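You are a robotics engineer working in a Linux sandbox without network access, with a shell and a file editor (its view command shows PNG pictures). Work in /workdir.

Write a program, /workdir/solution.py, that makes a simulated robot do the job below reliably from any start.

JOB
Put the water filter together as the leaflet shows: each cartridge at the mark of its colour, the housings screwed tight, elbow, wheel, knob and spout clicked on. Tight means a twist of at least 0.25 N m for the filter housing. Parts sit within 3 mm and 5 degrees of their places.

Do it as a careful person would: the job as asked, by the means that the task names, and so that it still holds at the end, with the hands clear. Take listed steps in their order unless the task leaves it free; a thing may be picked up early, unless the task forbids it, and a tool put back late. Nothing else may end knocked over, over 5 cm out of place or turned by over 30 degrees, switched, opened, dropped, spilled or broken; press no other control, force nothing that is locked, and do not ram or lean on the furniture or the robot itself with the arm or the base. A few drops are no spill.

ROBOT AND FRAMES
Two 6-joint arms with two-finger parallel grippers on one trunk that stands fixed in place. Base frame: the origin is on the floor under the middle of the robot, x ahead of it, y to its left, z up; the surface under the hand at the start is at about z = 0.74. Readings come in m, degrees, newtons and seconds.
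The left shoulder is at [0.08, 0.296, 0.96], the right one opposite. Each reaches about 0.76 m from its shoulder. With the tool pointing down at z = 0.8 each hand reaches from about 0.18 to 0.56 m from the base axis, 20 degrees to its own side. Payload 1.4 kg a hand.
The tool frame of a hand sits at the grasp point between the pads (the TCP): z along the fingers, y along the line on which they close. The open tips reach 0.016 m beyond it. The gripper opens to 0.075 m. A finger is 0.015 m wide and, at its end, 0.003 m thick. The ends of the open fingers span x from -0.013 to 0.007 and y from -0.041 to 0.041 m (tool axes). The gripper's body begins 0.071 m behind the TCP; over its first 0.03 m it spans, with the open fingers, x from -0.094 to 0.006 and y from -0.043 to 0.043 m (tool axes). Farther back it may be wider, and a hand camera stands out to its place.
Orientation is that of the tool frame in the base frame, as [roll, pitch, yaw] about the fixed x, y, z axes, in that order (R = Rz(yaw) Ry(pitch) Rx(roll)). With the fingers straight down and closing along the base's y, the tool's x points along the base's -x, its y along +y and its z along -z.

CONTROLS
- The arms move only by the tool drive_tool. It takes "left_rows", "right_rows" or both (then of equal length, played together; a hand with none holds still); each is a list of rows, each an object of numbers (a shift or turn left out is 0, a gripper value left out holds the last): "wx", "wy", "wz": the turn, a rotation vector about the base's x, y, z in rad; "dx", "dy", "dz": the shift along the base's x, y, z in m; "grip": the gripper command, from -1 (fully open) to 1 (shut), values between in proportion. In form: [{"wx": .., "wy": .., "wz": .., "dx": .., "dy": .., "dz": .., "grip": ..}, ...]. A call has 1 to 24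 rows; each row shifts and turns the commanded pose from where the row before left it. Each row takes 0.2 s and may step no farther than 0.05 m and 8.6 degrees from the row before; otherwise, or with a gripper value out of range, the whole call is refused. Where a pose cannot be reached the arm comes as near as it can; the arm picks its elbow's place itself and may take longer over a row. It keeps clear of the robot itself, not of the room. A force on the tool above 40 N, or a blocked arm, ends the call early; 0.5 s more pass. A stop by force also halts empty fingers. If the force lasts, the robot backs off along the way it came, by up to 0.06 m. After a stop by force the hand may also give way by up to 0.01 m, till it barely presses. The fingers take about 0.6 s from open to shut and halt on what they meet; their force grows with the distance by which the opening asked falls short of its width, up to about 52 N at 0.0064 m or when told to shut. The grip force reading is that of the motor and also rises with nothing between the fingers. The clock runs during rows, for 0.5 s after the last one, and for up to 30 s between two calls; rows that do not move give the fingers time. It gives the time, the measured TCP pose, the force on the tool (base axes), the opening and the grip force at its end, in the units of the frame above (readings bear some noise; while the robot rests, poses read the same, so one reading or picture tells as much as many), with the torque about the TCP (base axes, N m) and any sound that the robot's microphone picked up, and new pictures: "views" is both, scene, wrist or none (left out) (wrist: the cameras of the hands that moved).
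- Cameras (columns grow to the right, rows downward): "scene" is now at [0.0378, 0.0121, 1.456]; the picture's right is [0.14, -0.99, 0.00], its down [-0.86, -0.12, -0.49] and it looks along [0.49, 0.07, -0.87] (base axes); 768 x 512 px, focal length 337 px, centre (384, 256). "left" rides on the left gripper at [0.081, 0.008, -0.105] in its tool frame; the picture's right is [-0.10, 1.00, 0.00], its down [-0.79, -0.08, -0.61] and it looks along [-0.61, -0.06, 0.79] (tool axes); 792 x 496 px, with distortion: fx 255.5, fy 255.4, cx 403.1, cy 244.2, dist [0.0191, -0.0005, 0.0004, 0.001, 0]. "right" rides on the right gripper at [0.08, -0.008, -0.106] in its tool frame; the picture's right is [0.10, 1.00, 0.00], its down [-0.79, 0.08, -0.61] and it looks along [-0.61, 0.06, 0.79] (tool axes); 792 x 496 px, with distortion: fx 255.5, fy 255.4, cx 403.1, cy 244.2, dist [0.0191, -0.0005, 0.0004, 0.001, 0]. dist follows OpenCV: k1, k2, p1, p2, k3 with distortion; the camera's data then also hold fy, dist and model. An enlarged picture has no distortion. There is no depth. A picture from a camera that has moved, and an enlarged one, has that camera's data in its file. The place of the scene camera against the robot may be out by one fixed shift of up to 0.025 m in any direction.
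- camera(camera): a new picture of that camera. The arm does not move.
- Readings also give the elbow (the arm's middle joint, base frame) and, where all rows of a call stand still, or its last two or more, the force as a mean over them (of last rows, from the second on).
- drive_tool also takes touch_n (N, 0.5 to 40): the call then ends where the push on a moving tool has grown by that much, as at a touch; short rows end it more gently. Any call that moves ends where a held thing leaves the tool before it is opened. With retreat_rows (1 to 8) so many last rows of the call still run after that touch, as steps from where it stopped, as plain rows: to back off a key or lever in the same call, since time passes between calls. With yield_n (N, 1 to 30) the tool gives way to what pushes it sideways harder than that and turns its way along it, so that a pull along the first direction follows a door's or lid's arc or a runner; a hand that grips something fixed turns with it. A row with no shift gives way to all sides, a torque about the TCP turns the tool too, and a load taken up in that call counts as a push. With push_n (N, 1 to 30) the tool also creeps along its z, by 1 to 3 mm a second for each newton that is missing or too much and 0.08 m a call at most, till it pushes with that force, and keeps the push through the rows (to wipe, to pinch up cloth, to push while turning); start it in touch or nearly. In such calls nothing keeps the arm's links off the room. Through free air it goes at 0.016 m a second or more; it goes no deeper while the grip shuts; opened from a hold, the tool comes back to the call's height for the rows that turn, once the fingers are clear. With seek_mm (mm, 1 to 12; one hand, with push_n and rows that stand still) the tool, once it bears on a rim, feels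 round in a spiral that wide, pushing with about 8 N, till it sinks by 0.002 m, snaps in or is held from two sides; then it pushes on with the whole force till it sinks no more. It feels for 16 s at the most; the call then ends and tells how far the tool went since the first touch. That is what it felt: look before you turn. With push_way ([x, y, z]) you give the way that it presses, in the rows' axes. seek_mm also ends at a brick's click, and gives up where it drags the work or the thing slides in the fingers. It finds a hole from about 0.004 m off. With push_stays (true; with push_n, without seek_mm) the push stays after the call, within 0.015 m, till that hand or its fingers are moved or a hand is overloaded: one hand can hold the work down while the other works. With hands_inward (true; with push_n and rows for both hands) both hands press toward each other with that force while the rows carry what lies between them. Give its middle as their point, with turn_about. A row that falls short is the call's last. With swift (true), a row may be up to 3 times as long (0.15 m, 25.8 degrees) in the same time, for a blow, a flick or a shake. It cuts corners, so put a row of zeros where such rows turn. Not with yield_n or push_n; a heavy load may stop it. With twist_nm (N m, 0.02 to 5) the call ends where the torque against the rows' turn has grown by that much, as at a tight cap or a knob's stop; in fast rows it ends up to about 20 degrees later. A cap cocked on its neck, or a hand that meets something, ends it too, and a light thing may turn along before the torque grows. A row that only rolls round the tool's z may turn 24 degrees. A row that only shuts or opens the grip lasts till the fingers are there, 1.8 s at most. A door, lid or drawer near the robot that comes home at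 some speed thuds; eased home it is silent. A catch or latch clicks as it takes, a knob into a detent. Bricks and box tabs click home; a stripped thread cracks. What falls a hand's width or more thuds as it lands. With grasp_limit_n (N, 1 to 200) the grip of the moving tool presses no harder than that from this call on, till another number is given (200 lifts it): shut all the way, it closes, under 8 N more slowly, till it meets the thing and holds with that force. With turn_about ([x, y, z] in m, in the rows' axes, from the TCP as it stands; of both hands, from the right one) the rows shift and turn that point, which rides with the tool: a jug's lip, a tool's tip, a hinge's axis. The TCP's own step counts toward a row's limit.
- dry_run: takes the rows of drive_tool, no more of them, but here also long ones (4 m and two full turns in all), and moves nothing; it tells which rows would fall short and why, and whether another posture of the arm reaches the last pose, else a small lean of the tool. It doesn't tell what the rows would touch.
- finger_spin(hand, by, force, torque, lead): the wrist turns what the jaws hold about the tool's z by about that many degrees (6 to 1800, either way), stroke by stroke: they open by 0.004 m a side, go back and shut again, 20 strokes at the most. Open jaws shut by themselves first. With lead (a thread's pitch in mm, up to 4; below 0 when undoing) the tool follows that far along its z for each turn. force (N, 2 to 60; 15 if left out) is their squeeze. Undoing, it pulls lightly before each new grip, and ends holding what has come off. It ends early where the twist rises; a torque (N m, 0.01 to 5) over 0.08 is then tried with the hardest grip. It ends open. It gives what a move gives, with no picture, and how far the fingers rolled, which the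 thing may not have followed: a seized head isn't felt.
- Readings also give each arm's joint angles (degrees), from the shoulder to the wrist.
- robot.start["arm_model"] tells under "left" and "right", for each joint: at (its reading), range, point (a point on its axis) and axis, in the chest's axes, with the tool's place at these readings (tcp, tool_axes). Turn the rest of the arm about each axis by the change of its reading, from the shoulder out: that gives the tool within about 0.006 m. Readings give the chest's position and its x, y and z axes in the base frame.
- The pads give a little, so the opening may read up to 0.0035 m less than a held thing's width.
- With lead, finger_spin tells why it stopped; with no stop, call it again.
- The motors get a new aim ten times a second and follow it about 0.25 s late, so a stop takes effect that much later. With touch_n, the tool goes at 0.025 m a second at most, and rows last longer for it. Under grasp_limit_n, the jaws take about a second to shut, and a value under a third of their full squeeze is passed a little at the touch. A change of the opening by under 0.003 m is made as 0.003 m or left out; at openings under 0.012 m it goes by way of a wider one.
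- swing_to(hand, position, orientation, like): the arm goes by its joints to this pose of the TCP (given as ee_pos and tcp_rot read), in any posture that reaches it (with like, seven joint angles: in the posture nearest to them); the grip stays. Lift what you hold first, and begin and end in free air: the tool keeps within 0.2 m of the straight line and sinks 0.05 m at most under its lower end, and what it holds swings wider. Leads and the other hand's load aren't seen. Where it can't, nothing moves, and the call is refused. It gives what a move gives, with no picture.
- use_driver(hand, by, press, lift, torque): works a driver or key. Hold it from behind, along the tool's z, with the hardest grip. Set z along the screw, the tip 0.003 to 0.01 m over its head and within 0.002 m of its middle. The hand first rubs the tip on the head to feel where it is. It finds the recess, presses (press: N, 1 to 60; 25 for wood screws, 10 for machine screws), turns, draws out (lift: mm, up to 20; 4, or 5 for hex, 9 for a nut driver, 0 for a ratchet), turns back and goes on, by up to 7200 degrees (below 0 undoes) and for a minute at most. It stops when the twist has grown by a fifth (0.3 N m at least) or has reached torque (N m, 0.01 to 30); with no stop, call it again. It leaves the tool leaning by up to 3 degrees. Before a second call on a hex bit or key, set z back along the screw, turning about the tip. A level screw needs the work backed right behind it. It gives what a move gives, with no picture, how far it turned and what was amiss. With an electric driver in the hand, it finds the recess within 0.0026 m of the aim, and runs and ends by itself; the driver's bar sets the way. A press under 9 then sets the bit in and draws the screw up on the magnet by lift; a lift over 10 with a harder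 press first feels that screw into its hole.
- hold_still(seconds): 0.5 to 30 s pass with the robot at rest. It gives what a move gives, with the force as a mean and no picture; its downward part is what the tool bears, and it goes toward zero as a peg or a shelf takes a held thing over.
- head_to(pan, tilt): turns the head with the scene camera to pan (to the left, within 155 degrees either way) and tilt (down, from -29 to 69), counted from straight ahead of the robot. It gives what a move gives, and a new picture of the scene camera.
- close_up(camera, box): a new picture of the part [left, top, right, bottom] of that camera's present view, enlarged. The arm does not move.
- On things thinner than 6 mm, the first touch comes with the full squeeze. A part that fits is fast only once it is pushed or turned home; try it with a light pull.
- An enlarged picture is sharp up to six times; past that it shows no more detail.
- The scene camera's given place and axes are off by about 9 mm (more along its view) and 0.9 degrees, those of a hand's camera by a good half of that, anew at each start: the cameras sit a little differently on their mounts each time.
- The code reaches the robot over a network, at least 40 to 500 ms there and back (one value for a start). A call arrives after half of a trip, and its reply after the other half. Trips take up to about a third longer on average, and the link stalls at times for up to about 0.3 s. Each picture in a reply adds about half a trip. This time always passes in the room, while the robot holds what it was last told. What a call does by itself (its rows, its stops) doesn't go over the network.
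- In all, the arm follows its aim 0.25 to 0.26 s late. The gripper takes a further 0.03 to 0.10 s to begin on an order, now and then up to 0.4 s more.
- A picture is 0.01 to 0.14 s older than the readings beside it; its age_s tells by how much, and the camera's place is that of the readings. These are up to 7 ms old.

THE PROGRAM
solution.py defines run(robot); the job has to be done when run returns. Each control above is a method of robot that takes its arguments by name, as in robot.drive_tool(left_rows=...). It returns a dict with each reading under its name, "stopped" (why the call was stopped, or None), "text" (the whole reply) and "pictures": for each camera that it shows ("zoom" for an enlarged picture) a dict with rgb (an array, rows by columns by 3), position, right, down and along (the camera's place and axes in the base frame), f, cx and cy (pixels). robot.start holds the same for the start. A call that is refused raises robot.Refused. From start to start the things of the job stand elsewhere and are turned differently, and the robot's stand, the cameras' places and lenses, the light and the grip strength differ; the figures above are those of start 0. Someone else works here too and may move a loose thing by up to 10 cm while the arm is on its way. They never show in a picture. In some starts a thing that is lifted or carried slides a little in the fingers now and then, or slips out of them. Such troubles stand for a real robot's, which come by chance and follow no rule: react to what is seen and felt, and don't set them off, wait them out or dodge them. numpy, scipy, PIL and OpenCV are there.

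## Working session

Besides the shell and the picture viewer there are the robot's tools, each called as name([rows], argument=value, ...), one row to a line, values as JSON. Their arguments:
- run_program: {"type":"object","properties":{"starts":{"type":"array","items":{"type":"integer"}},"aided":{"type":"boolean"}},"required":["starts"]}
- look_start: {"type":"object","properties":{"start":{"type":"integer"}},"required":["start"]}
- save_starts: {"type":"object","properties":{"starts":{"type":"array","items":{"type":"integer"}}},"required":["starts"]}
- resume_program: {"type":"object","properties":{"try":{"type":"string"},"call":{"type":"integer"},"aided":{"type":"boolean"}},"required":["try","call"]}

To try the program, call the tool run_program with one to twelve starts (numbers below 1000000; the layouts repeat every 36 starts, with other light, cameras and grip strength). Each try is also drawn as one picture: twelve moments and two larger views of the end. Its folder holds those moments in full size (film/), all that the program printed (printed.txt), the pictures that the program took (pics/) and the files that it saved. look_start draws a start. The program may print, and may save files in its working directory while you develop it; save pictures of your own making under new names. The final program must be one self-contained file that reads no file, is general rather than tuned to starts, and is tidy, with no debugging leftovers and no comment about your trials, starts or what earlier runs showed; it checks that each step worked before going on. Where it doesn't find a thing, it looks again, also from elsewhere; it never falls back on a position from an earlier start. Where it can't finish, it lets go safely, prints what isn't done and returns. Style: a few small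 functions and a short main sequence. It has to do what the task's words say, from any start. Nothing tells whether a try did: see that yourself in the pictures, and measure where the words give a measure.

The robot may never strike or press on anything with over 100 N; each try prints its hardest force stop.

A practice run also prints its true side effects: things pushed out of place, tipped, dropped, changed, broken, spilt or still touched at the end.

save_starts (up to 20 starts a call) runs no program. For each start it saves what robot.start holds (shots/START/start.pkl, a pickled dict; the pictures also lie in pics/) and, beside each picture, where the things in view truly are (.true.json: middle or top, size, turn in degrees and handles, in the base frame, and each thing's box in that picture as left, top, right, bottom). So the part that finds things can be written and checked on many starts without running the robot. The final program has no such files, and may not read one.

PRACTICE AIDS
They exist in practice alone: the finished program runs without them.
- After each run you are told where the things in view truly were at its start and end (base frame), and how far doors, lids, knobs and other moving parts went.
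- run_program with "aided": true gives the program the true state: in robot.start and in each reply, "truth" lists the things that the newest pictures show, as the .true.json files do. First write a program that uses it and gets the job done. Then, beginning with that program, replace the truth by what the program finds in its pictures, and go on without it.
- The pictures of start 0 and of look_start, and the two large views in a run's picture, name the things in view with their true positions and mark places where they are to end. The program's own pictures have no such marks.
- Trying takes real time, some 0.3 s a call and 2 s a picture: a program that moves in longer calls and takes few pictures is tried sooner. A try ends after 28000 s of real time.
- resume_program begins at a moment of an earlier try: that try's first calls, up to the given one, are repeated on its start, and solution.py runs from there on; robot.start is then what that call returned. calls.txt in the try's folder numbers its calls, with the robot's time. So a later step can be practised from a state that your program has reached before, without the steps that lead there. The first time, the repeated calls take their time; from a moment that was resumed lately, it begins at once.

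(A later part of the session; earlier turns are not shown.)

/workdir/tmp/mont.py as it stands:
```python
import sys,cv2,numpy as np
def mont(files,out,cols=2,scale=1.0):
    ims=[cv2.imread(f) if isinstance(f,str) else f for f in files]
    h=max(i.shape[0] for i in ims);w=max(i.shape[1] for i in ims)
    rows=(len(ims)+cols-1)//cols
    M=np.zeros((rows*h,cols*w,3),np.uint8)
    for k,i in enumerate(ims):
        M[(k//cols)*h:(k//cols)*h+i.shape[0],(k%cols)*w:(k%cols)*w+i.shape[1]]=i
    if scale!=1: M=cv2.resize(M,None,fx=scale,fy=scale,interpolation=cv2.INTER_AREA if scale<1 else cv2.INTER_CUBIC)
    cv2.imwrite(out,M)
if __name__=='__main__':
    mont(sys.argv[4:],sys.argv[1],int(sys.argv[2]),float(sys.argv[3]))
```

```bash
cd /workdir && cat src/work.py src/job.py exp/devhooks.py mk.sh
```

```text
# ---------------------------------------------------------------- handling


def look(arm, thing, spread):
    """Refines a thing's pose with the hand's camera."""
    view = arm.zoom(apply(thing.X, thing.kind.corners), 0.015, 0.2 * MM)
    fit = arm.cell.fit(thing, thing.X, [view], spread)
    if fit.share < 0.5:
        raise Setback(f"the {thing.kind.name} is not where it was")
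    thing.put(fit.X, thing.carrier)


def look_at_base(arm, seat, spread):
    """Refines the base's pose, most of all round a seat."""
    base = arm.cell.base
    view = arm.zoom(apply(base.X, seat[:3, 3] * (1, 1, 0) + lattice((-0.05, 0.05), (-0.04, 0.04), DECK * MM)), 0.02)
    fit = arm.cell.fit(base, base.X, [view], spread, pivot=apply(base.X, seat[:3, 3]))
    if fit.share < 0.5:
        raise Setback("the base is not where it was")
    base.put(fit.X)


def pick(arm, thing, way, T, rise):
    hold = inv(thing.X) @ T
    travel(arm, above(T))
    arm.jaws(way.opening)
    look(arm, thing, doubt((5, 5, 1.2), (0.7, 0.7, 5)))
    arm.glide(above(thing.X @ hold, 0.03))
    look(arm, thing, doubt((1.5, 1.5, 1), (0.5, 0.5, 2)))
    T = thing.X @ hold
    arm.glide(T, 0.15)
    arm.settle(T, way.pad, 1.2 * MM, 3)
    arm.jaws(*way.squeeze)
    say('gripped', thing.kind.name, arm.width / MM, arm.reply[arm.name + '_gripper_force'], 'err', apply(inv(T) @ arm.tool(), way.pad) / MM - way.pad / MM)
    snap(arm, thing.middle, 'gripped', 0.04)
    thing.put(thing.X, arm)
    thing.local = pose(p=(0, -apply(thing.local, way.at)[1], 0)) @ thing.local
    arm.held = thing
    arm.glide(raised(arm.tool(), rise), 0.2)
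    look(arm, thing, doubt((1.5, 1, 1.5), 2))


def let_go(arm, way, slack, carrier=None):
    thing = arm.held
    thing.put(thing.X, carrier)
    arm.held = None
    arm.jaws(min(OPEN, way.width + slack))
    arm.glide(above(arm.tool(), 0.07), 0.2)


def set_down(arm, way, T):
    travel(arm, raised(T, 0.03))
    arm.glide(raised(T, 0.002), 0.15)
    arm.press(raised(T, -0.003), way.pad, -2 * UP)
    arm.press(arm.tool(), way.pad, 0 * UP)
    thing = arm.held
    X = T @ thing.local
    let_go(arm, way, 0.018)
    thing.put(pose(X[:3, :3], np.r_[thing.X[:2, 3], X[2, 3]]))


def fetch(cell, thing, seat, depth):
    """Brings a thing over its seat; gives the arm, its way to hold and the thing's seat, turned as it will sit."""
    plan = Plan(cell, thing, cell.base.X @ seat, depth + 0.012)
    for _ in range(4):
        arm, way, T = plan.take()
        say('take', thing.kind.name, arm.name, desc(T))
        park(cell.other(arm))
        pick(arm, thing, way, T, 0.05)
        final, T = plan.bring(arm, way)
        say('bring', final, desc(T))
        if final:
            seat = inv(cell.base.X) @ T @ thing.local
            travel(arm, raised(T, depth + 0.025))
            look_at_base(arm, seat, doubt(3, 0.7))
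            look(arm, thing, doubt((1.5, 1, 1.5), 2))
            return arm, way, seat
        set_down(arm, way, T)
    raise Setback(f"the {thing.kind.name} could not be brought to its place")


def off_seat(thing, seat):
    """Where a thing's foot is, counted from its seat in the base's axes."""
    return (inv(thing.cell.base.X) @ thing.X)[:3, 3] - seat[:3, 3]


# ---------------------------------------------------------------- getting ready


def survey(cell):
    """Finds whatever is not known where it is: with the head first, then from other directions."""
    for pan, tilt in ((0, 53), (22, 50), (-22, 50)):
        missing = [thing for thing in cell.things if thing.local is None]
        if not missing:
            return
        cell.head.turn(pan, tilt)
        view = cell.head.whole()
        if cell.outline is None:
            cell.outline = table_top(view)
        for thing in missing:
            fit = cell.find(thing, cell.head, view)
            if thing is cell.base and thing.local is not None and not cell.head.level_known:
                thing.put(cell.head.level(thing.X))
                view = cell.head.whole()
                cell.outline = table_top(view)


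def calibrate(arm):
    """Learns where the fingers are in the hand's camera, and where that camera truly is as the arm moves."""
    cell, T = arm.cell, arm.tool()
    view = arm.zoom(apply(T, lattice((-0.03, 0.005), (-0.055, 0.055), (-0.03, 0.016))), 0.015)
    view = View(view.picture, inv(T) @ view.T)
    fit = Fit(finger_shape(arm.width / MM), np.eye(4), [view], np.zeros(3), doubt(5, 0.4))
    if fit.share > 0.6:
        arm.sight(fit, np.eye(4), view.T, doubt(0.2, 1), True)
    marks = apply(cell.base.X, lattice((-0.17, -0.1, -0.015, 0.07, 0.16), (-0.04, 0.03), DECK * MM))
    stops = lookouts(arm, marks, 8, np.random.default_rng(0))
    for i in range(len(stops)):
        travel(arm, arm.tool(stops.pop(0 if i == 0 else norm(stops - arm.q).argmin())))
        view = arm.zoom(marks, 0.04)
        known = len(arm.sightings)
        spread = doubt(*[(14, 3), (10, 2.5), (7, 1.5), (5, 1)][min(max(known - 1, 0), 3)])
        fit = Fit(BASE.shape, cell.base.X, [view.behind(cell.bodies(cell.base))], view.eye + 0.12 * view.T[:3, 2], spread)
        if fit.share > 0.6:
            arm.sight(fit, cell.base.X, view.T, doubt(0.4, 0.1))


def seats(cell):
    """Each part's pose on the base, and how far it is lowered onto it."""
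    table = {cell.wheel: (shift(-170, -28, DECK), 8), cell.knob: (shift(160, -28, DECK), 12),
             cell.elbow: (shift(-170, 28, DECK) @ pose(rz(math.pi)), 14), cell.spout: (shift(160, 30, DECK) @ pose(rz(-math.pi / 2)), 22)}
    for x, ring, cartridge, housing in zip(NECKS, cell.rings, cell.cartridges, cell.housings):
        table.update({ring: (shift(x, 0, DECK + 6), 20), cartridge: (shift(x, 0, DECK), 24), housing: (shift(x, 0, DECK + 12), 80)})
    return table


# ---- dev hooks
import sys, time, pickle, traceback
np.set_printoptions(precision=2, suppress=True, linewidth=220)
LOG, FITS, DEV = [], [], dict(n=0, draw=True, t=0.0, truth={})
_log = open('log.txt', 'w')
def say(*a):
    print('[%d %.0fs]' % (len(LOG), DEV['t']), *a, file=_log, flush=True)
def desc(T):
    h = np.cross(T[:3, 1], UP)
    return 'h%.0f l%.0f' % (bearing(h) / DEG, math.atan2(T[:3, 2] @ unit(h), -T[2, 2]) / DEG)
def state(arm, thing, seat, tag=''):
    X = inv(thing.cell.base.X) @ thing.X
    say(tag, 'off', off_seat(thing, seat) / MM, 'tilt', rotvec(X[:3, :3] @ seat[:3, :3].T) / DEG, 'F', arm.reply[arm.name + '_ft_force'], 'M', arm.reply[arm.name + '_ft_torque'], 'w %.1f' % (arm.width / MM))
def snap(eye, points, name, border=0.03):
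    v = eye.zoom(np.atleast_2d(points), border, 0.1 * MM); cv2.imwrite('f%04d_%s.jpg' % (len(LOG), name), v.rgb[:, :, ::-1]); return v
def start_no():
    import os, re
    say(os.getcwd()); return int(re.findall(r'\d+', os.getcwd())[-1])
def ready(robot, arms=(0, 1)):
    cell = Cell(robot); d = DEV['draw']; DEV['draw'] = False
    for arm in cell.arms: park(arm, (Shape(box((150, 900), (-800, 800), (0, 920))), np.eye(4)))
    survey(cell)
    for i in arms: calibrate(cell.arms[i]); park(cell.arms[i])
    dumpcell('ready.pkl'); DEV['draw'] = d; return cell
class Recorder:
    def __init__(s, r):
        s._r, s.start, s.Refused = r, r.start, r.Refused; s._truth(r.start)
    def _truth(s, r):
        t = r.get('truth')
        if t:
            DEV['truth'] = t
    def __getattr__(s, name):
        def call(**k):
            r = getattr(s._r, name)(**k)
            LOG.append((name, k, {a: b for a, b in r.items() if a != 'pictures'}))
            DEV['t'] = r.get('time_s') or DEV['t']; s._truth(r)
            extra = [k for k in r if not k.startswith(('left', 'right', 'chest', 'head')) and k not in ('stops so far', 'stopped', 'text', 'time_s', 'pictures', 'truth')]
            if name not in ('camera','close_up','head_to') and (r.get('stopped') or extra): say('  !!', name, r.get('stopped'), {k: r[k] for k in extra if not k.startswith('stopped')})
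            return r
        return call
def overlay(view, shape, X, name):
    im = view.rgb[:, :, ::-1].copy()
    t = Trace(view, shape, X, X[:3, 3], gap=5); o, c = t.match(2)
    for uv, oo, cc in zip(t.uv, o, c):
        cv2.circle(im, tuple((uv * 8).round().astype(int)), 8, (0, 255, 0) if abs(oo) < 1.3 and cc > .3 else (0, 0, 255), -1, cv2.LINE_AA, 3)
    cv2.putText(im, name, (5, 20), 0, .7, (0, 255, 255), 2)
    cv2.imwrite('f%04d_%s.jpg' % (len(LOG), name.split()[0]), im)
_Fit = Fit.__init__
def _fit(self, shape, guess, views, pivot, spread, rough=True):
    _Fit(self, shape, guess, views, pivot, spread, rough)
    self.shape, self.views, self.guess = shape, views, guess
Fit.__init__ = _fit
def report(fit, name):
    if fit is None: return say(name, 'no fit')
    s = step_between(fit.guess, fit.X, fit.pivot)
    say('  fit', name, 'share %.2f n %d' % (fit.share, fit.count), 'at', fit.X[:3, 3] / MM, 'step', s[:3] / MM, s[3:] / DEG, 'sd', np.sqrt(np.diag(fit.covariance))[:3] / MM)
    if DEV.get('keep'): FITS.append((name, [(v.picture, v.T) for v in fit.views], fit.X, fit.share))
    if DEV['draw']: overlay(fit.views[0], fit.shape, fit.X, '%s %.2f' % (name.replace(' ', '_'), fit.share))
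_find = Cell.find
def _find2(self, thing, eye, view):
    t = time.process_time(); fit = _find(self, thing, eye, view); report(fit, 'find ' + thing.kind.name); return fit
Cell.find = _find2
_sight = Arm.sight
def _sight2(self, fit, *a, **k):
    _sight(self, fit, *a, **k); report(fit, 'sight ' + self.name)
Arm.sight = _sight2
_cfit = Cell.fit
def _cfit2(self, thing, *a, **k):
    fit = _cfit(self, thing, *a, **k)
    if sys._getframe(1).f_code.co_name not in ('<genexpr>', '<listcomp>', 'find'): report(fit, sys._getframe(1).f_code.co_name + ' ' + thing.kind.name)
    return fit
Cell.fit = _cfit2
_cinit = Cell.__init__
def _cinit2(self, robot):
    _cinit(self, robot); DEV['cell'] = self
Cell.__init__ = _cinit2
def dumpcell(name='cell.pkl'):
    c = DEV['cell']
    pickle.dump(([(t.kind.name, None if t.local is None else t.X) for t in c.things], [(a.errors, a.q, a.width, a.mount) for a in c.arms], c.outline), open(name, 'wb'))
_run = run
def run(robot):
    try: _run(Recorder(robot))
    except Exception:
        say(traceback.format_exc()); print(traceback.format_exc()[-600:])
    if 'cell' in DEV: dumpcell()
    if FITS: pickle.dump(FITS, open('fits.pkl', 'wb'))
    pickle.dump(LOG, open('log.pkl', 'wb')); say('cpu', time.process_time())
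#!/bin/bash
# mk.sh [exp file]: dev build
cd /workdir; cat src/{geom,vision,parts,arm,survey,plan,work,job}.py $1 exp/devhooks.py > solution.py; python -m py_compile solution.py; date
```

```bash
cd /workdir && cat exp/e10.py; echo ------; cat exp/e11.py; echo -----; cat exp/e12.py; echo; echo ----; cat tmp/dev.py tmp/t18.py
```

```text
def ringtest(cell):
    S=seats(cell)
    def wall(pad):
        ws=[w for y in (27.4,-27.4) for w in grips((0,y,2),pad,4,range(0,41,10))]
        for w in ws:w.opening=0.013
        return ws
    for ring,ways in zip(cell.rings,(wall((2.5,12.5)),wall((1,9)),grips((0,0,2),(0,6),52,(0,10,20),squeeze=(0.052,200)))):
      try:
        RING.grips=ways
        seat,depth=shift(*S[ring][0][:2,3]/MM,DECK+16+15.5-ways[0].pad[2]/MM-2+1),4
        arm,way,seat=fetch(cell,ring,seat,depth*MM)
        goal=lambda h: cell.base.X@raised(seat,h*MM)@inv(ring.local)
        pt=ring.local[:3,3]
        arm.glide(goal(3));look_at_base(arm,seat,doubt(1.5,0.4));arm.settle(goal(0),pt);state(arm,ring,seat,'hover')
        snap(arm,ring.middle,'held',0.05)
        let_go(arm,way,0.008,cell.base);ring.local=shift(*seat[:2,3]/MM,DECK)
        look(arm,ring,doubt(2,2))
      except Setback as e: say('SETBACK',e);arm=[a for a in cell.arms if a.held];[let_go(a,RING.grips[0],.01) for a in arm]
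def clicktest(cell,c,forces=(0,2,4,7,10,14,18,22,26,30)):
    S=seats(cell)
    seat,depth=S[c];arm,way,seat=fetch(cell,c,seat,depth*MM)
    goal=lambda h: cell.base.X@raised(seat,h*MM)@inv(c.local)
    pt=c.local[:3,3]
    arm.glide(goal(depth+3));look_at_base(arm,seat,doubt(1.5,0.4));look(arm,c,doubt(1,1));arm.settle(goal(depth+3),pt);state(arm,c,seat,'hover')
    for h in (depth-2,depth-6):
        arm.glide(goal(h),0.1);state(arm,c,seat,'down %d'%h)
    for f in forces:
        arm.press(goal(2),pt,-f*UP);state(arm,c,seat,'press %d'%f)
        if 'click' in arm.reply['text']:say(arm.reply['text']);break
    arm.press(goal(2),pt,0*UP);state(arm,c,seat,'relax');snap(arm,c.middle,'pressed')
    for a in (10,20,30):
        arm.glide(cell.base.X@seat@pose(rz(a*DEG))@inv(c.local),free=False);state(arm,c,seat,'twist %d'%a)
    arm.glide(goal(0),free=False)
    arm.press(goal(0),pt,5*UP);state(arm,c,seat,'pull');arm.press(goal(0),pt,0*UP);state(arm,c,seat,'relax')
    let_go(arm,way,0.01,cell.base);look_at_base(arm,seat,doubt(1.5,0.4));look(arm,c,doubt(2,2));state(arm,c,seat,'end')
def housingtest(cell):
    S=seats(cell);c=cell.housings[2]
    seat,depth=S[c];arm,way,seat=fetch(cell,c,seat,depth*MM);seat=raised(seat,-0.012)
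    goal=lambda h: cell.base.X@raised(seat,h*MM)@inv(c.local)
    pt=c.local[:3,3]
    arm.glide(goal(21));look_at_base(arm,seat,doubt(1.5,0.4));look(arm,c,doubt(1,1));arm.settle(goal(20),pt);state(arm,c,seat,'hover')
    for h in (15,10):
        arm.glide(goal(h),0.1,free=h>12);state(arm,c,seat,'down %d'%h)
    arm.press(goal(10),pt,-3*UP);state(arm,c,seat,'press');arm.press(arm.tool(),pt,0*UP);state(arm,c,seat,'relax')
    let_go(arm,way,0.012,cell.base);look_at_base(arm,seat,doubt(1.5,0.4));look(arm,c,doubt(2,2));state(arm,c,seat,'stands')
    cap=grips((0,0,111),(0,8),37.4,[40])[0];h0=bearing(c.middle-FOOT[arm.name])
    def at(h,z): return pose(rz(h0+h*DEG),apply(cell.base.X,seat[:3,3])+UP*z)@cap.T
    z=off_seat(c,seat)[2];arm.jaws(0.052);travel(arm,above(at(45,z),0.04))
    for k in range(16):
        arm.glide(at(45,z));arm.settle(at(45,z),cap.pad,1.5*MM,2);arm.jaws(0);say('stroke',k,arm.width/MM)
        for h in (15,-15,-45):
            qs=arm.joints(np.array([at(a,z) for a in np.linspace(h+30,h,8)]));qs=qs+torques(arm.name,qs,-3*UP,cap.pad)/STIFFNESS
            arm.follow(qs,0.5,free=False)
            st=step_between(at(h,z),arm.tool(),apply(arm.tool(),cap.pad));say('  h',h,st[:3]/MM,st[3:]/DEG,arm.reply[arm.name+'_ft_force'],arm.reply[arm.name+'_ft_torque'])
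            if st[5]>7*DEG:break
        arm.press(arm.tool(),cap.pad,0*UP);arm.jaws(0.052)
        arm.follow(arm.joints(np.array([at(a,z+0.002) for a in np.linspace(h,0,10)])),0.7)
        c.local=raised(seat,z);look_at_base(arm,seat,doubt(1.5,0.5));look(arm,c,doubt(1.5,1.5));state(arm,c,seat,'after');z=off_seat(c,seat)[2];c.local=raised(seat,z)
        if st[5]>7*DEG and h==15:break
        arm.follow(arm.joints(np.array([at(a,z) for a in np.linspace(0,45,10)])),0.7)
    arm.glide(above(arm.tool(),0.05))
def run(robot):
    n=start_no();DEV['keep']=1
    cell=ready(robot)
    if n==8: ringtest(cell)
    if n==44: housingtest(cell)
    if n==80:
        for c in (cell.wheel,cell.knob): clicktest(cell,c)
------
def ringtest(cell):
    S=seats(cell)
    def wall(pad):
        ws=[w for y in (27.4,-27.4) for w in grips((0,y,2),pad,4,range(0,41,10))]
        for w in ws:w.opening=0.013
        return ws
    for ring,ways in zip(cell.rings,(wall((2.5,12.5)),wall((1,9)),wall((2.5,11)))):
      try:
        RING.grips=ways
        seat,depth=shift(*S[ring][0][:2,3]/MM,DECK+16+16-ways[0].pad[2]/MM-2+2.5),4
        arm,way,seat=fetch(cell,ring,seat,depth*MM)
        goal=lambda h: cell.base.X@raised(seat,h*MM)@inv(ring.local)
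        pt=ring.local[:3,3]
        arm.glide(goal(3));look_at_base(arm,seat,doubt(1.5,0.4));arm.settle(goal(0),pt);state(arm,ring,seat,'hover')
        snap(arm,ring.middle,'held',0.05)
        let_go(arm,way,0.008,cell.base);ring.local=shift(*seat[:2,3]/MM,DECK)
        look(arm,ring,doubt(2,2))
      except Setback as e: say('SETBACK',e);arm=[a for a in cell.arms if a.held];[let_go(a,RING.grips[0],.01) for a in arm]
def clicktest(cell,c,forces=(0,2,4,7,10,14,18,22,26,30)):
    S=seats(cell)
    seat,depth=S[c];arm,way,seat=fetch(cell,c,seat,depth*MM)
    goal=lambda h: cell.base.X@raised(seat,h*MM)@inv(c.local)
    pt=c.local[:3,3]
    arm.glide(goal(depth+3));look_at_base(arm,seat,doubt(1.5,0.4));look(arm,c,doubt(1,1));arm.settle(goal(depth+3),pt);state(arm,c,seat,'hover')
    for h in (depth-2,depth-6):
        arm.glide(goal(h),0.1);state(arm,c,seat,'down %d'%h)
    for f in forces:
        arm.press(goal(2),pt,-f*UP);state(arm,c,seat,'press %d'%f)
        if arm.reply.get('heard'):break
    arm.press(goal(2),pt,0*UP);state(arm,c,seat,'relax');snap(arm,c.middle,'pressed')
    for a in (10,20,30):
        arm.glide(cell.base.X@seat@pose(rz(a*DEG))@inv(c.local),free=False);state(arm,c,seat,'twist %d'%a)
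    arm.glide(goal(0),free=False)
    arm.press(goal(0),pt,5*UP);state(arm,c,seat,'pull');arm.press(goal(0),pt,0*UP);state(arm,c,seat,'relax')
    let_go(arm,way,0.01,cell.base);look_at_base(arm,seat,doubt(1.5,0.4));look(arm,c,doubt(2,2));state(arm,c,seat,'end')
def housingtest(cell):
    S=seats(cell);c=cell.housings[2]
    seat,depth=S[c];arm,way,seat=fetch(cell,c,seat,depth*MM);seat=raised(seat,-0.012)
    goal=lambda h: cell.base.X@raised(seat,h*MM)@inv(c.local)
    pt=c.local[:3,3]
    arm.glide(goal(21));look_at_base(arm,seat,doubt(1.5,0.4));look(arm,c,doubt(1,1));arm.settle(goal(20),pt);state(arm,c,seat,'hover')
    for h in (15,10):
        arm.glide(goal(h),0.1,free=h>12);state(arm,c,seat,'down %d'%h)
    arm.press(goal(10),pt,-3*UP);state(arm,c,seat,'press');arm.press(arm.tool(),pt,0*UP);state(arm,c,seat,'relax')
    let_go(arm,way,0.012,cell.base);look_at_base(arm,seat,doubt(1.5,0.4));look(arm,c,doubt(2,2));state(arm,c,seat,'stands')
    cap=grips((0,0,111),(0,8),37.4,[40])[0];h0=bearing(c.middle-FOOT[arm.name])
    def at(h,z): return pose(rz(h0+h*DEG),apply(cell.base.X,seat[:3,3])+UP*z)@cap.T
    z=off_seat(c,seat)[2];arm.jaws(0.052);travel(arm,above(at(45,z),0.04))
    for k in range(16):
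        arm.glide(at(45,z));arm.settle(at(45,z),cap.pad,1.5*MM,2);arm.jaws(0);say('stroke',k,arm.width/MM)
        for h in (15,-15,-45):
            qs=arm.joints(np.array([at(a,z) for a in np.linspace(h+30,h,8)]));qs=qs+torques(arm.name,qs,-3*UP,cap.pad)/STIFFNESS
            arm.follow(qs,0.5,free=False)
            st=step_between(at(h,z),arm.tool(),apply(arm.tool(),cap.pad));say('  h',h,st[:3]/MM,st[3:]/DEG,arm.reply[arm.name+'_ft_force'],arm.reply[arm.name+'_ft_torque'])
            if st[5]>7*DEG:break
        arm.press(arm.tool(),cap.pad,0*UP);arm.jaws(0.052)
        arm.follow(arm.joints(np.array([at(a,z+0.002) for a in np.linspace(h,0,10)])),0.7)
        c.local=raised(seat,z);look_at_base(arm,seat,doubt(1.5,0.5));look(arm,c,doubt(1.5,1.5));state(arm,c,seat,'after');z=off_seat(c,seat)[2];c.local=raised(seat,z)
        if st[5]>7*DEG and h==15:break
        arm.follow(arm.joints(np.array([at(a,z) for a in np.linspace(0,45,10)])),0.7)
    arm.glide(above(arm.tool(),0.05))

def spouttest(cell):
    c=cell.spout;arm=cell.arms[1];cost,T=stances(arm,c,c.X[None],SPOUT.grips,0.05);i=cost[0].argmin();way=SPOUT.grips[i]
    pick(arm,c,way,T[0,i],0.06)
    snap(cell.head,apply(c.X,c.kind.corners),'headspout',0.01)
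    Xs=cell.base.X@shift(160,30,DECK+5)@pose(rz(circle(24)));cost,T=stances(arm,c,Xs,[way],0.04);j=cost[:,0].argmin();seat=inv(cell.base.X)@Xs[j];seat[2,3]=DECK*MM
    say('neck at',circle(24)[j]/DEG,cost[j])
    goal=lambda h: cell.base.X@raised(seat,h*MM)@inv(c.local)
    travel(arm,goal(45));look_at_base(arm,seat,doubt(3,0.7));look(arm,c,doubt(1.5,2));pt=c.local[:3,3]
    arm.glide(goal(26));look_at_base(arm,seat,doubt(1.5,0.4));look(arm,c,doubt(1,1));arm.settle(goal(26),pt);state(arm,c,seat,'hover')
    for h in range(20,-20,-5):
        arm.glide(goal(h),0.1,free=False);state(arm,c,seat,'down %d'%h)
        z=off_seat(c,seat)[2]/MM
        if z>h+6:break
    for f in (2,5,8,12,16,20,24,28):
        arm.press(goal(z),pt,-f*UP);state(arm,c,seat,'press %d'%f)
        if arm.reply.get('heard'):break
    arm.press(goal(z),pt,0*UP);state(arm,c,seat,'relax');z=off_seat(c,seat)[2]/MM;snap(arm,c.X[:3,3]+UP*.03,'pressed')
    for a in (10,20,30):
        arm.glide(cell.base.X@raised(seat,z*MM)@pose(rz(a*DEG))@inv(c.local),free=False);state(arm,c,seat,'twist %d'%a)
    arm.press(arm.tool(),pt,0*UP)
    let_go(arm,way,0.01,cell.base);look_at_base(arm,seat,doubt(1.5,0.4));look(arm,c,doubt(2,3));state(arm,c,seat,'end')
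    park(arm);snap(cell.head,apply(c.X,c.kind.corners),'headspout',0.01)
def run(robot):
    n=start_no();DEV['keep']=1
    cell=ready(robot)
    if n==8: ringtest(cell)
    if n==3: spouttest(cell)
    if n==0: clicktest(cell,cell.elbow)
-----
class Bare(Arm):
    def __init__(s,cell,hand):
        s.cell,s.name=cell,hand;s.errors=np.zeros(len(ARM_DOUBT));s.note(cell.robot.start);s.aim=s.q;s.held=None
class BC:
    def __init__(s,robot): s.robot=robot;s.arms=[Bare(s,h) for h in SIDE]
def run(robot):
    cell=BC(robot);arm=cell.arms[1];T=arm.tool();pt=T[:3,:3].T@(-UP*0.043)
    def st(tag):
        s=step_between(arm.tool(),arm.tool(arm.aim),arm.tool()[:3,3])
        say(tag,'dev %.0f mm %.1f deg'%(norm(s[:3])/MM,norm(s[3:])/DEG),(arm.aim-arm.q)/DEG,'pos',(apply(arm.tool(),pt)-apply(T,pt))/MM,step_between(T,arm.tool(),np.zeros(3))[3:]/DEG,'F',arm.reply['right_ft_force'],arm.reply['right_ft_torque'])
    fw=unit(T[:3,2]*[1,1,0])
    for f in (6,12,15,17,19):
        arm.press(T,pt,f*(-UP+0.4*fw));st('f %.1f'%f)
        if arm.reply.get('heard'):break
    arm.press(raised(T,-0.0015),pt,2*(-UP+0.4*fw));st('relax')
    arm.jaws(0.03);st('open');arm.press(T,pt,0*UP);arm.jaws(0,15);st('shut');T=arm.tool()
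    for a in (-3,-6,-10,-15,-20,-30,-40):
        arm.glide(nudged(T,np.r_[0,0,0,0,0,a*DEG],apply(T,[-0.003,0,0.003])),free=False);st('twist %d'%a)
    arm.jaws(0.03);st('open')

----
import json,pickle,glob,sys,time,os
for f in ('geom','vision','parts','arm','survey','plan','work','job'):
    if os.path.exists(f'/workdir/src/{f}.py'): exec(compile(open(f'/workdir/src/{f}.py').read(),f,'exec'))
sys.path.insert(0,'/workdir/tmp')
from mont import mont
np.set_printoptions(precision=2,suppress=True,linewidth=200)
def loadpic(f):
    p=json.load(open(f.replace('.png','.json')));p['rgb']=cv2.imread(f)[:,:,::-1].copy();return p
def loadview(f):
    p=loadpic(f);return View(p,camera_pose(p))
def draw(view,shape,X,im=None,k=1):
    t=Trace(view,shape,X,X[:3,3],gap=5)
    if im is None:
        im=view.rgb[:,:,::-1].copy()
        if k!=1: im=cv2.resize(im,None,fx=k,fy=k,interpolation=cv2.INTER_CUBIC)
    o,c=t.match(2)
    for uv,oo,cc in zip(t.uv,o,c):
        cv2.circle(im,tuple((((uv+0.5)*k-0.5)*8).round().astype(int)),8,(0,255,0) if abs(oo)<1.3 and cc>.3 else (0,0,255),-1,cv2.LINE_AA,3)
    return im
from scipy.spatial import cKDTree
def bundle(maker,D,keys,views,Xs,iters=8,spread=doubt(8,2.5),reaches=None,guess=None,sig=2.0):
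    D=dict(D);Xs=list(Xs);guess=guess or list(Xs)
    for it in range(iters):
        reach=(reaches or [12,10,8,6,4,3,2,2,2,2,2,2])[it]
        S=maker(D);Ss=[maker({**D,k:D[k]+0.01}) for k in keys]
        H=np.eye(len(keys))/sig**2;g=np.zeros(len(keys));keep=[];res=[]
        for i,v in enumerate(views):
            piv=Xs[i][:3,3]
            t=Trace(v,S,Xs[i],piv);o,c=t.match(reach)
            Jd=np.zeros((len(o),len(keys)))
            for j,s in enumerate(Ss):
                t2=Trace(v,s,Xs[i],piv)
                d,ix=cKDTree(np.c_[t2.points,t2.normal*1e-3]).query(np.c_[t.points,t.normal*1e-3])
                Jd[:,j]=np.where(d<1e-4,((t2.uv[ix]-t.uv)*t.normal).sum(1)/0.01,0)
            w=c/(1+(o/(0.5*reach))**2)**2
            P=np.linalg.inv(spread@spread.T)
            A=t.J.T@(t.J*w[:,None])+P;Bm=t.J.T@(Jd*w[:,None]);b=t.J.T@(w*o)-P@step_between(guess[i],Xs[i],piv)
            Ai=np.linalg.inv(A)
            H+=Jd.T@(Jd*w[:,None])-Bm.T@Ai@Bm;g+=Jd.T@(w*o)-Bm.T@Ai@b
            keep.append((Ai,Bm,b,piv));res.append(np.mean((abs(o)<1)&(c>.3)))
        dd=np.linalg.solve(H,g)
        for j,k in enumerate(keys):D[k]+=dd[j]
        for i,(Ai,Bm,b,piv) in enumerate(keep): Xs[i]=nudged(Xs[i],Ai@(b-Bm@dd),piv)
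    sd=np.sqrt(np.diag(np.linalg.inv(H)))
    print('share',np.array(res));print(', '.join('%s=%.2f(%.2f)'%(k,D[k],s) for k,s in zip(keys,sd)))
    return D,Xs
class Fake:
    def __init__(s,n): s.start=pickle.load(open(f'/workdir/shots/{n}/start.pkl','rb'))
def fakecell(n,run=None):
    cell=Cell(Fake(n))
    if run:
        th,ar=pickle.load(open(f'/workdir/runs/{run}/cell.pkl','rb'))[:2]
        for t,(_,X) in zip(cell.things,th): t.local=X
    for arm in cell.arms:
        arm.q=arm.aim=arm.joints(pose(tool_axes(1.4*SIDE[arm.name]),(0.12,0.58*SIDE[arm.name],1.0)))
    return cell

def truthcell(n):
    cell=fakecell(n);th={}
    for c in ('scene','left','right'):
        for t in json.load(open(f'/workdir/shots/{n}/pics/000_{c}.true.json'))['things']: th[(t['name'],tuple(t['centre']))]=t
    names={'filter base':[cell.base],'sealing ring':list(cell.rings),'sediment cartridge':cell.cartridges[:1],'carbon cartridge':cell.cartridges[1:2],'mineral cartridge':cell.cartridges[2:],
      'filter housing':list(cell.housings),'inlet elbow':[cell.elbow],'month wheel':[cell.wheel],'flow knob':[cell.knob],'swan neck spout':[cell.spout],'seal rest':[cell.rest],'spout block':[cell.block],'water filter leaflet':[cell.leaflet]}
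    for (name,c),t in th.items():
        x=names[name].pop(0);k=x.kind;yaw=t['yaw']*DEG;c=np.array(c)
        if k is SPOUT:
            d=rz(yaw-math.pi/2)[:,0];x.local=pose(rz(yaw-math.pi/2),(c-0.0415*d)*[1,1,0]+UP*TABLE)@shift(-1.3,0,4)@pose(ry(4*DEG));continue
        if k is LEAFLET: x.local=pose(rz(yaw),c*[1,1,0]+UP*TABLE)@shift(0,-96,0);continue
        if t['tilt']>45 and k is ELBOW:
            lie=k.lies[1];assert lie[2,1]<-.9;R=rz(yaw+math.pi)
        elif t['tilt']>45:
            lie=k.lies[1];R=rz(yaw-bearing(lie[:3,2]))
        else: lie=k.lies[0];R=rz(yaw)
        x.local=pose(R,c*[1,1,0]+UP*(TABLE+(0.014 if k is RING else 0)))@lie
    if cell.block.local is None and cell.spout.local is not None: cell.block.local=pose(p=cell.spout.X[:3,3]*[1,1,0]+UP*TABLE)
    if cell.leaflet.local is None: cell.leaflet.local=pose(rz(-math.pi/2),cell.base.X[:3,3]+[0.17,0,0])
    cell.outline=ConvexHull([(0.21,0.74),(0.21,-0.57),(0.93,0.74),(0.93,-0.57)]).equations
    return cell

def loadcell(run,name='cell.pkl'):
    cell=fakecell(int(run.split('start')[1])%36);th,ar,cell.outline=pickle.load(open(f'/workdir/runs/{run}/{name}','rb'))
    for t,(_,X) in zip(cell.things,th): t.local=X
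    for a,x in zip(cell.arms,ar): a.errors,a.q,a.width,a.mount=x;a.aim=a.q
    return cell
def desc(T):
    h = np.cross(T[:3, 1], UP)
    return 'h%.0f l%.0f' % (bearing(h) / DEG, math.atan2(T[:3, 2] @ unit(h), -T[2, 2]) / DEG)
exec(open('/workdir/tmp/dev.py').read())
only=os.environ.get('ONLY','')
for n in map(int,sys.argv[1:]):
    cell=truthcell(n);out=[];t0=time.time()
    flip=cell.base.X[1,0]>0;necks=[shift(x,0,DECK) for x in NECKS];o=necks[::-1] if flip else necks
    S=[(r,raised(s,.0215),4) for r,s in zip(cell.rings,necks)]+[(c,s,24) for c,s in list(zip(cell.cartridges,necks))[::1 if flip else -1]]+[(h,raised(s,.012),80) for h,s in zip(cell.housings,o)]
    S+=[(cell.elbow,shift(-170,28,DECK)@pose(rz(math.pi)),14),(cell.wheel,shift(-170,-28,DECK),8),(cell.knob,shift(160,-28,DECK),12),(cell.spout,shift(160,30,DECK)@pose(rz(-math.pi/2)),22)]
    for th,seat,rise in S:
        if th.local is None: continue
        txt=th.kind.name[:5]+':';t1=time.time()
        if not only or th.kind.name[:5] in only:
          p=Plan(th,seat,rise*MM+0.012)
          try:
            for k in range(5):
                arm,way,T=p.take();txt+=f' {arm.name[0]} '+desc(T)
                th.put(T@inv(way.T));th.carrier=arm;th.local=inv(T)@th.local;arm.held=th;arm.way=way
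                final,X=p.bring(arm);txt+='>'+desc(X@inv(th.local))
                arm.held=None;th.put(X)
                if final:break
            if th.kind is HOUSING:
                arm,way,a=stroke(th,HANDLES[HOUSING],-120*DEG);txt+=' S %s %s %.0f'%(arm.name[0],desc(th.X@way.T),a/DEG)
            elif not th.kind.round:
                A=swivels(th,seat);yaw=bearing((inv(cell.base.X@seat)@th.X)[:3,0]);left=-min(A,key=lambda a:abs(wrap(a-yaw))+0.01*abs(a))
                while abs(left)>0.1:
                    arm,way,a=stroke(th,HANDLES[th.kind],left);txt+=' S %s %s @%.0f %.0f'%(arm.name[0],desc(th.X@way.T),way.at[0]/MM,a/DEG);left-=a;th.put(th.X@pose(rz(a)))
                    if abs(left)<=0.1:
                        arm,way,a=stroke(th,th.kind.grips,1e-6);txt+=' P %s %s'%(arm.name[0],desc(th.X@way.T))
          except Setback as e: txt+=' FAIL '+str(e)[:18]
          out.append(txt+' %.0fs'%(time.time()-t1))
        th.put(cell.base.X@seat@(shift(0,0,-8) if th.kind is HOUSING else shift(0,0,-21.5) if th.kind is RING else np.eye(4)),cell.base)
    print(n,cell.base.X[:2,3],'%.0f'%(bearing(cell.base.X[:3,0])/DEG),' | '.join(out),flush=True)
```

View /workdir/start0/pics/000_scene.png

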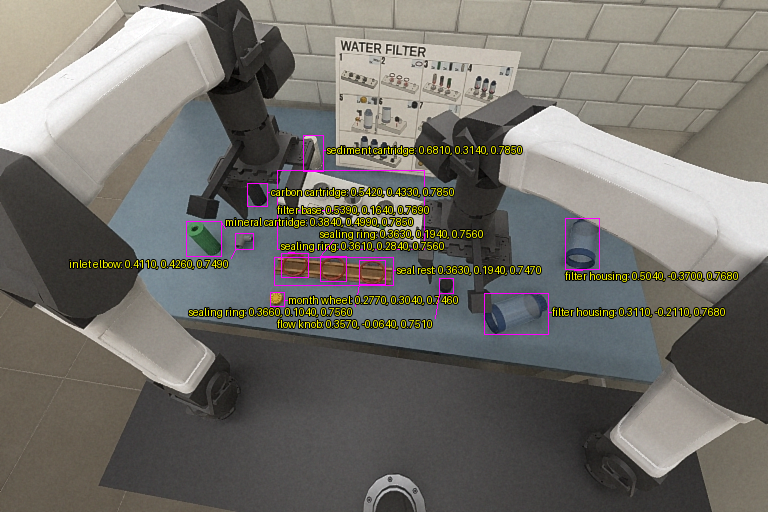

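```bash
cd /workdir && ls runs | tail -30; cat shots/0/pics/000_scene.true.json | head -c 3500; echo; python - <<'E'
import pickle
r=pickle.load(open('/workdir/shots/0/start.pkl','rb'))
print(r.keys())
E
```

```text
005_start3
006_start3
007_start3
008_start3
008_start5
008_start8
009_start3
009_start5
010_start3
010_start5
010_start8
012_start8
013_start8
014_start8
014_start9
015_start8
016_start8
017_start8
018_start44
018_start8
018_start80
019_start0
019_start3
019_start8
020_start0
020_start3
020_start8
021_start3
022_start3
023_start3
{"time_s": 0.0, "things": [{"name": "filter base", "centre": [0.539, 0.164, 0.769], "size": [0.4, 0.12, 0.059], "yaw": -102.0, "tilt": 0, "foot_top_z": [0.74, 0.799], "box": [277, 170, 424, 249]}, {"name": "sealing ring", "centre": [0.361, 0.284, 0.756], "size": [0.058, 0.058, 0.004], "yaw": -88.0, "tilt": 0, "foot_top_z": [0.754, 0.758], "box": [281, 253, 308, 277]}, {"name": "sediment cartridge", "centre": [0.681, 0.314, 0.785], "size": [0.037, 0.037, 0.09], "yaw": 174.0, "tilt": 0, "foot_top_z": [0.74, 0.83], "box": [303, 135, 323, 171]}, {"name": "sealing ring", "centre": [0.363, 0.194, 0.756], "size": [0.058, 0.058, 0.004], "yaw": -88.0, "tilt": 0, "foot_top_z": [0.754, 0.758], "box": [320, 256, 346, 281]}, {"name": "carbon cartridge", "centre": [0.542, 0.433, 0.785], "size": [0.037, 0.037, 0.09], "yaw": 151.0, "tilt": 0, "foot_top_z": [0.74, 0.83], "box": [247, 183, 267, 206]}, {"name": "sealing ring", "centre": [0.366, 0.104, 0.756], "size": [0.058, 0.058, 0.004], "yaw": -88.0, "tilt": 0, "foot_top_z": [0.754, 0.758], "box": [359, 260, 385, 284]}, {"name": "mineral cartridge", "centre": [0.384, 0.499, 0.785], "size": [0.037, 0.037, 0.09], "yaw": 166.0, "tilt": 0, "foot_top_z": [0.74, 0.83], "box": [186, 221, 221, 256]}, {"name":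 "filter housing", "centre": [0.453, -0.138, 0.768], "size": [0.057, 0.057, 0.12], "yaw": -99.0, "tilt": 90, "foot_top_z": [0.739, 0.797]}, {"name": "filter housing", "centre": [0.311, -0.211, 0.768], "size": [0.057, 0.057, 0.12], "yaw": -63.0, "tilt": 90, "foot_top_z": [0.739, 0.797], "box": [484, 293, 548, 334]}, {"name": "filter housing", "centre": [0.504, -0.37, 0.768], "size": [0.057, 0.057, 0.12], "yaw": -15.0, "tilt": 90, "foot_top_z": [0.739, 0.797], "box": [565, 218, 599, 269]}, {"name": "inlet elbow", "centre": [0.411, 0.426, 0.749], "size": [0.034, 0.019, 0.034], "yaw": 93.0, "tilt": 90, "foot_top_z": [0.738, 0.76], "box": [235, 233, 253, 249]}, {"name": "month wheel", "centre": [0.277, 0.304, 0.746], "size": [0.028, 0.028, 0.013], "yaw": 21.0, "tilt": 0, "foot_top_z": [0.74, 0.753], "box": [270, 292, 284, 306]}, {"name": "flow knob", "centre": [0.357, -0.064, 0.751], "size": [0.03, 0.03, 0.022], "yaw": -175.0, "tilt": 0, "foot_top_z": [0.74, 0.762], "box": [439, 278, 453, 293]}, {"name": "swan neck spout", "centre": [0.587, -0.159, 0.829], "size": [0.018, 0.093, 0.17], "yaw": 11.0, "tilt": 4, "foot_top_z": [0.741, 0.917]}, {"name": "seal rest", "centre": [0.363, 0.194, 0.747], "size": [0.27, 0.044, 0.014], "yaw": -88.0, "tilt": 0, "foot_top_z": [0.74, 0.754], "box": [274, 257, 393, 285]}, {"name": "spout block", "centre": [0.579, -0.118, 0.757], "size": [0.08, 0.08, 0.034], "yaw": -79.0, "tilt": 0, "foot_top_z": [0.74, 0.774]}]}
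dict_keys(['stopped', 'text', 'time_s', 'left_ee_pos', 'left_tcp_rot', 'left_ft_force', 'left_ft_torque', 'left_gripper_width', 'left_gripper_force', 'left_joint angles', 'left_elbow', 'right_ee_pos', 'right_tcp_rot', 'right_ft_force', 'right_ft_torque', 'right_gripper_width', 'right_gripper_force', 'right_joint angles', 'right_elbow', 'chest position', 'chest axes', 'head pan, tilt', 'pictures', 'arm_model'])
```

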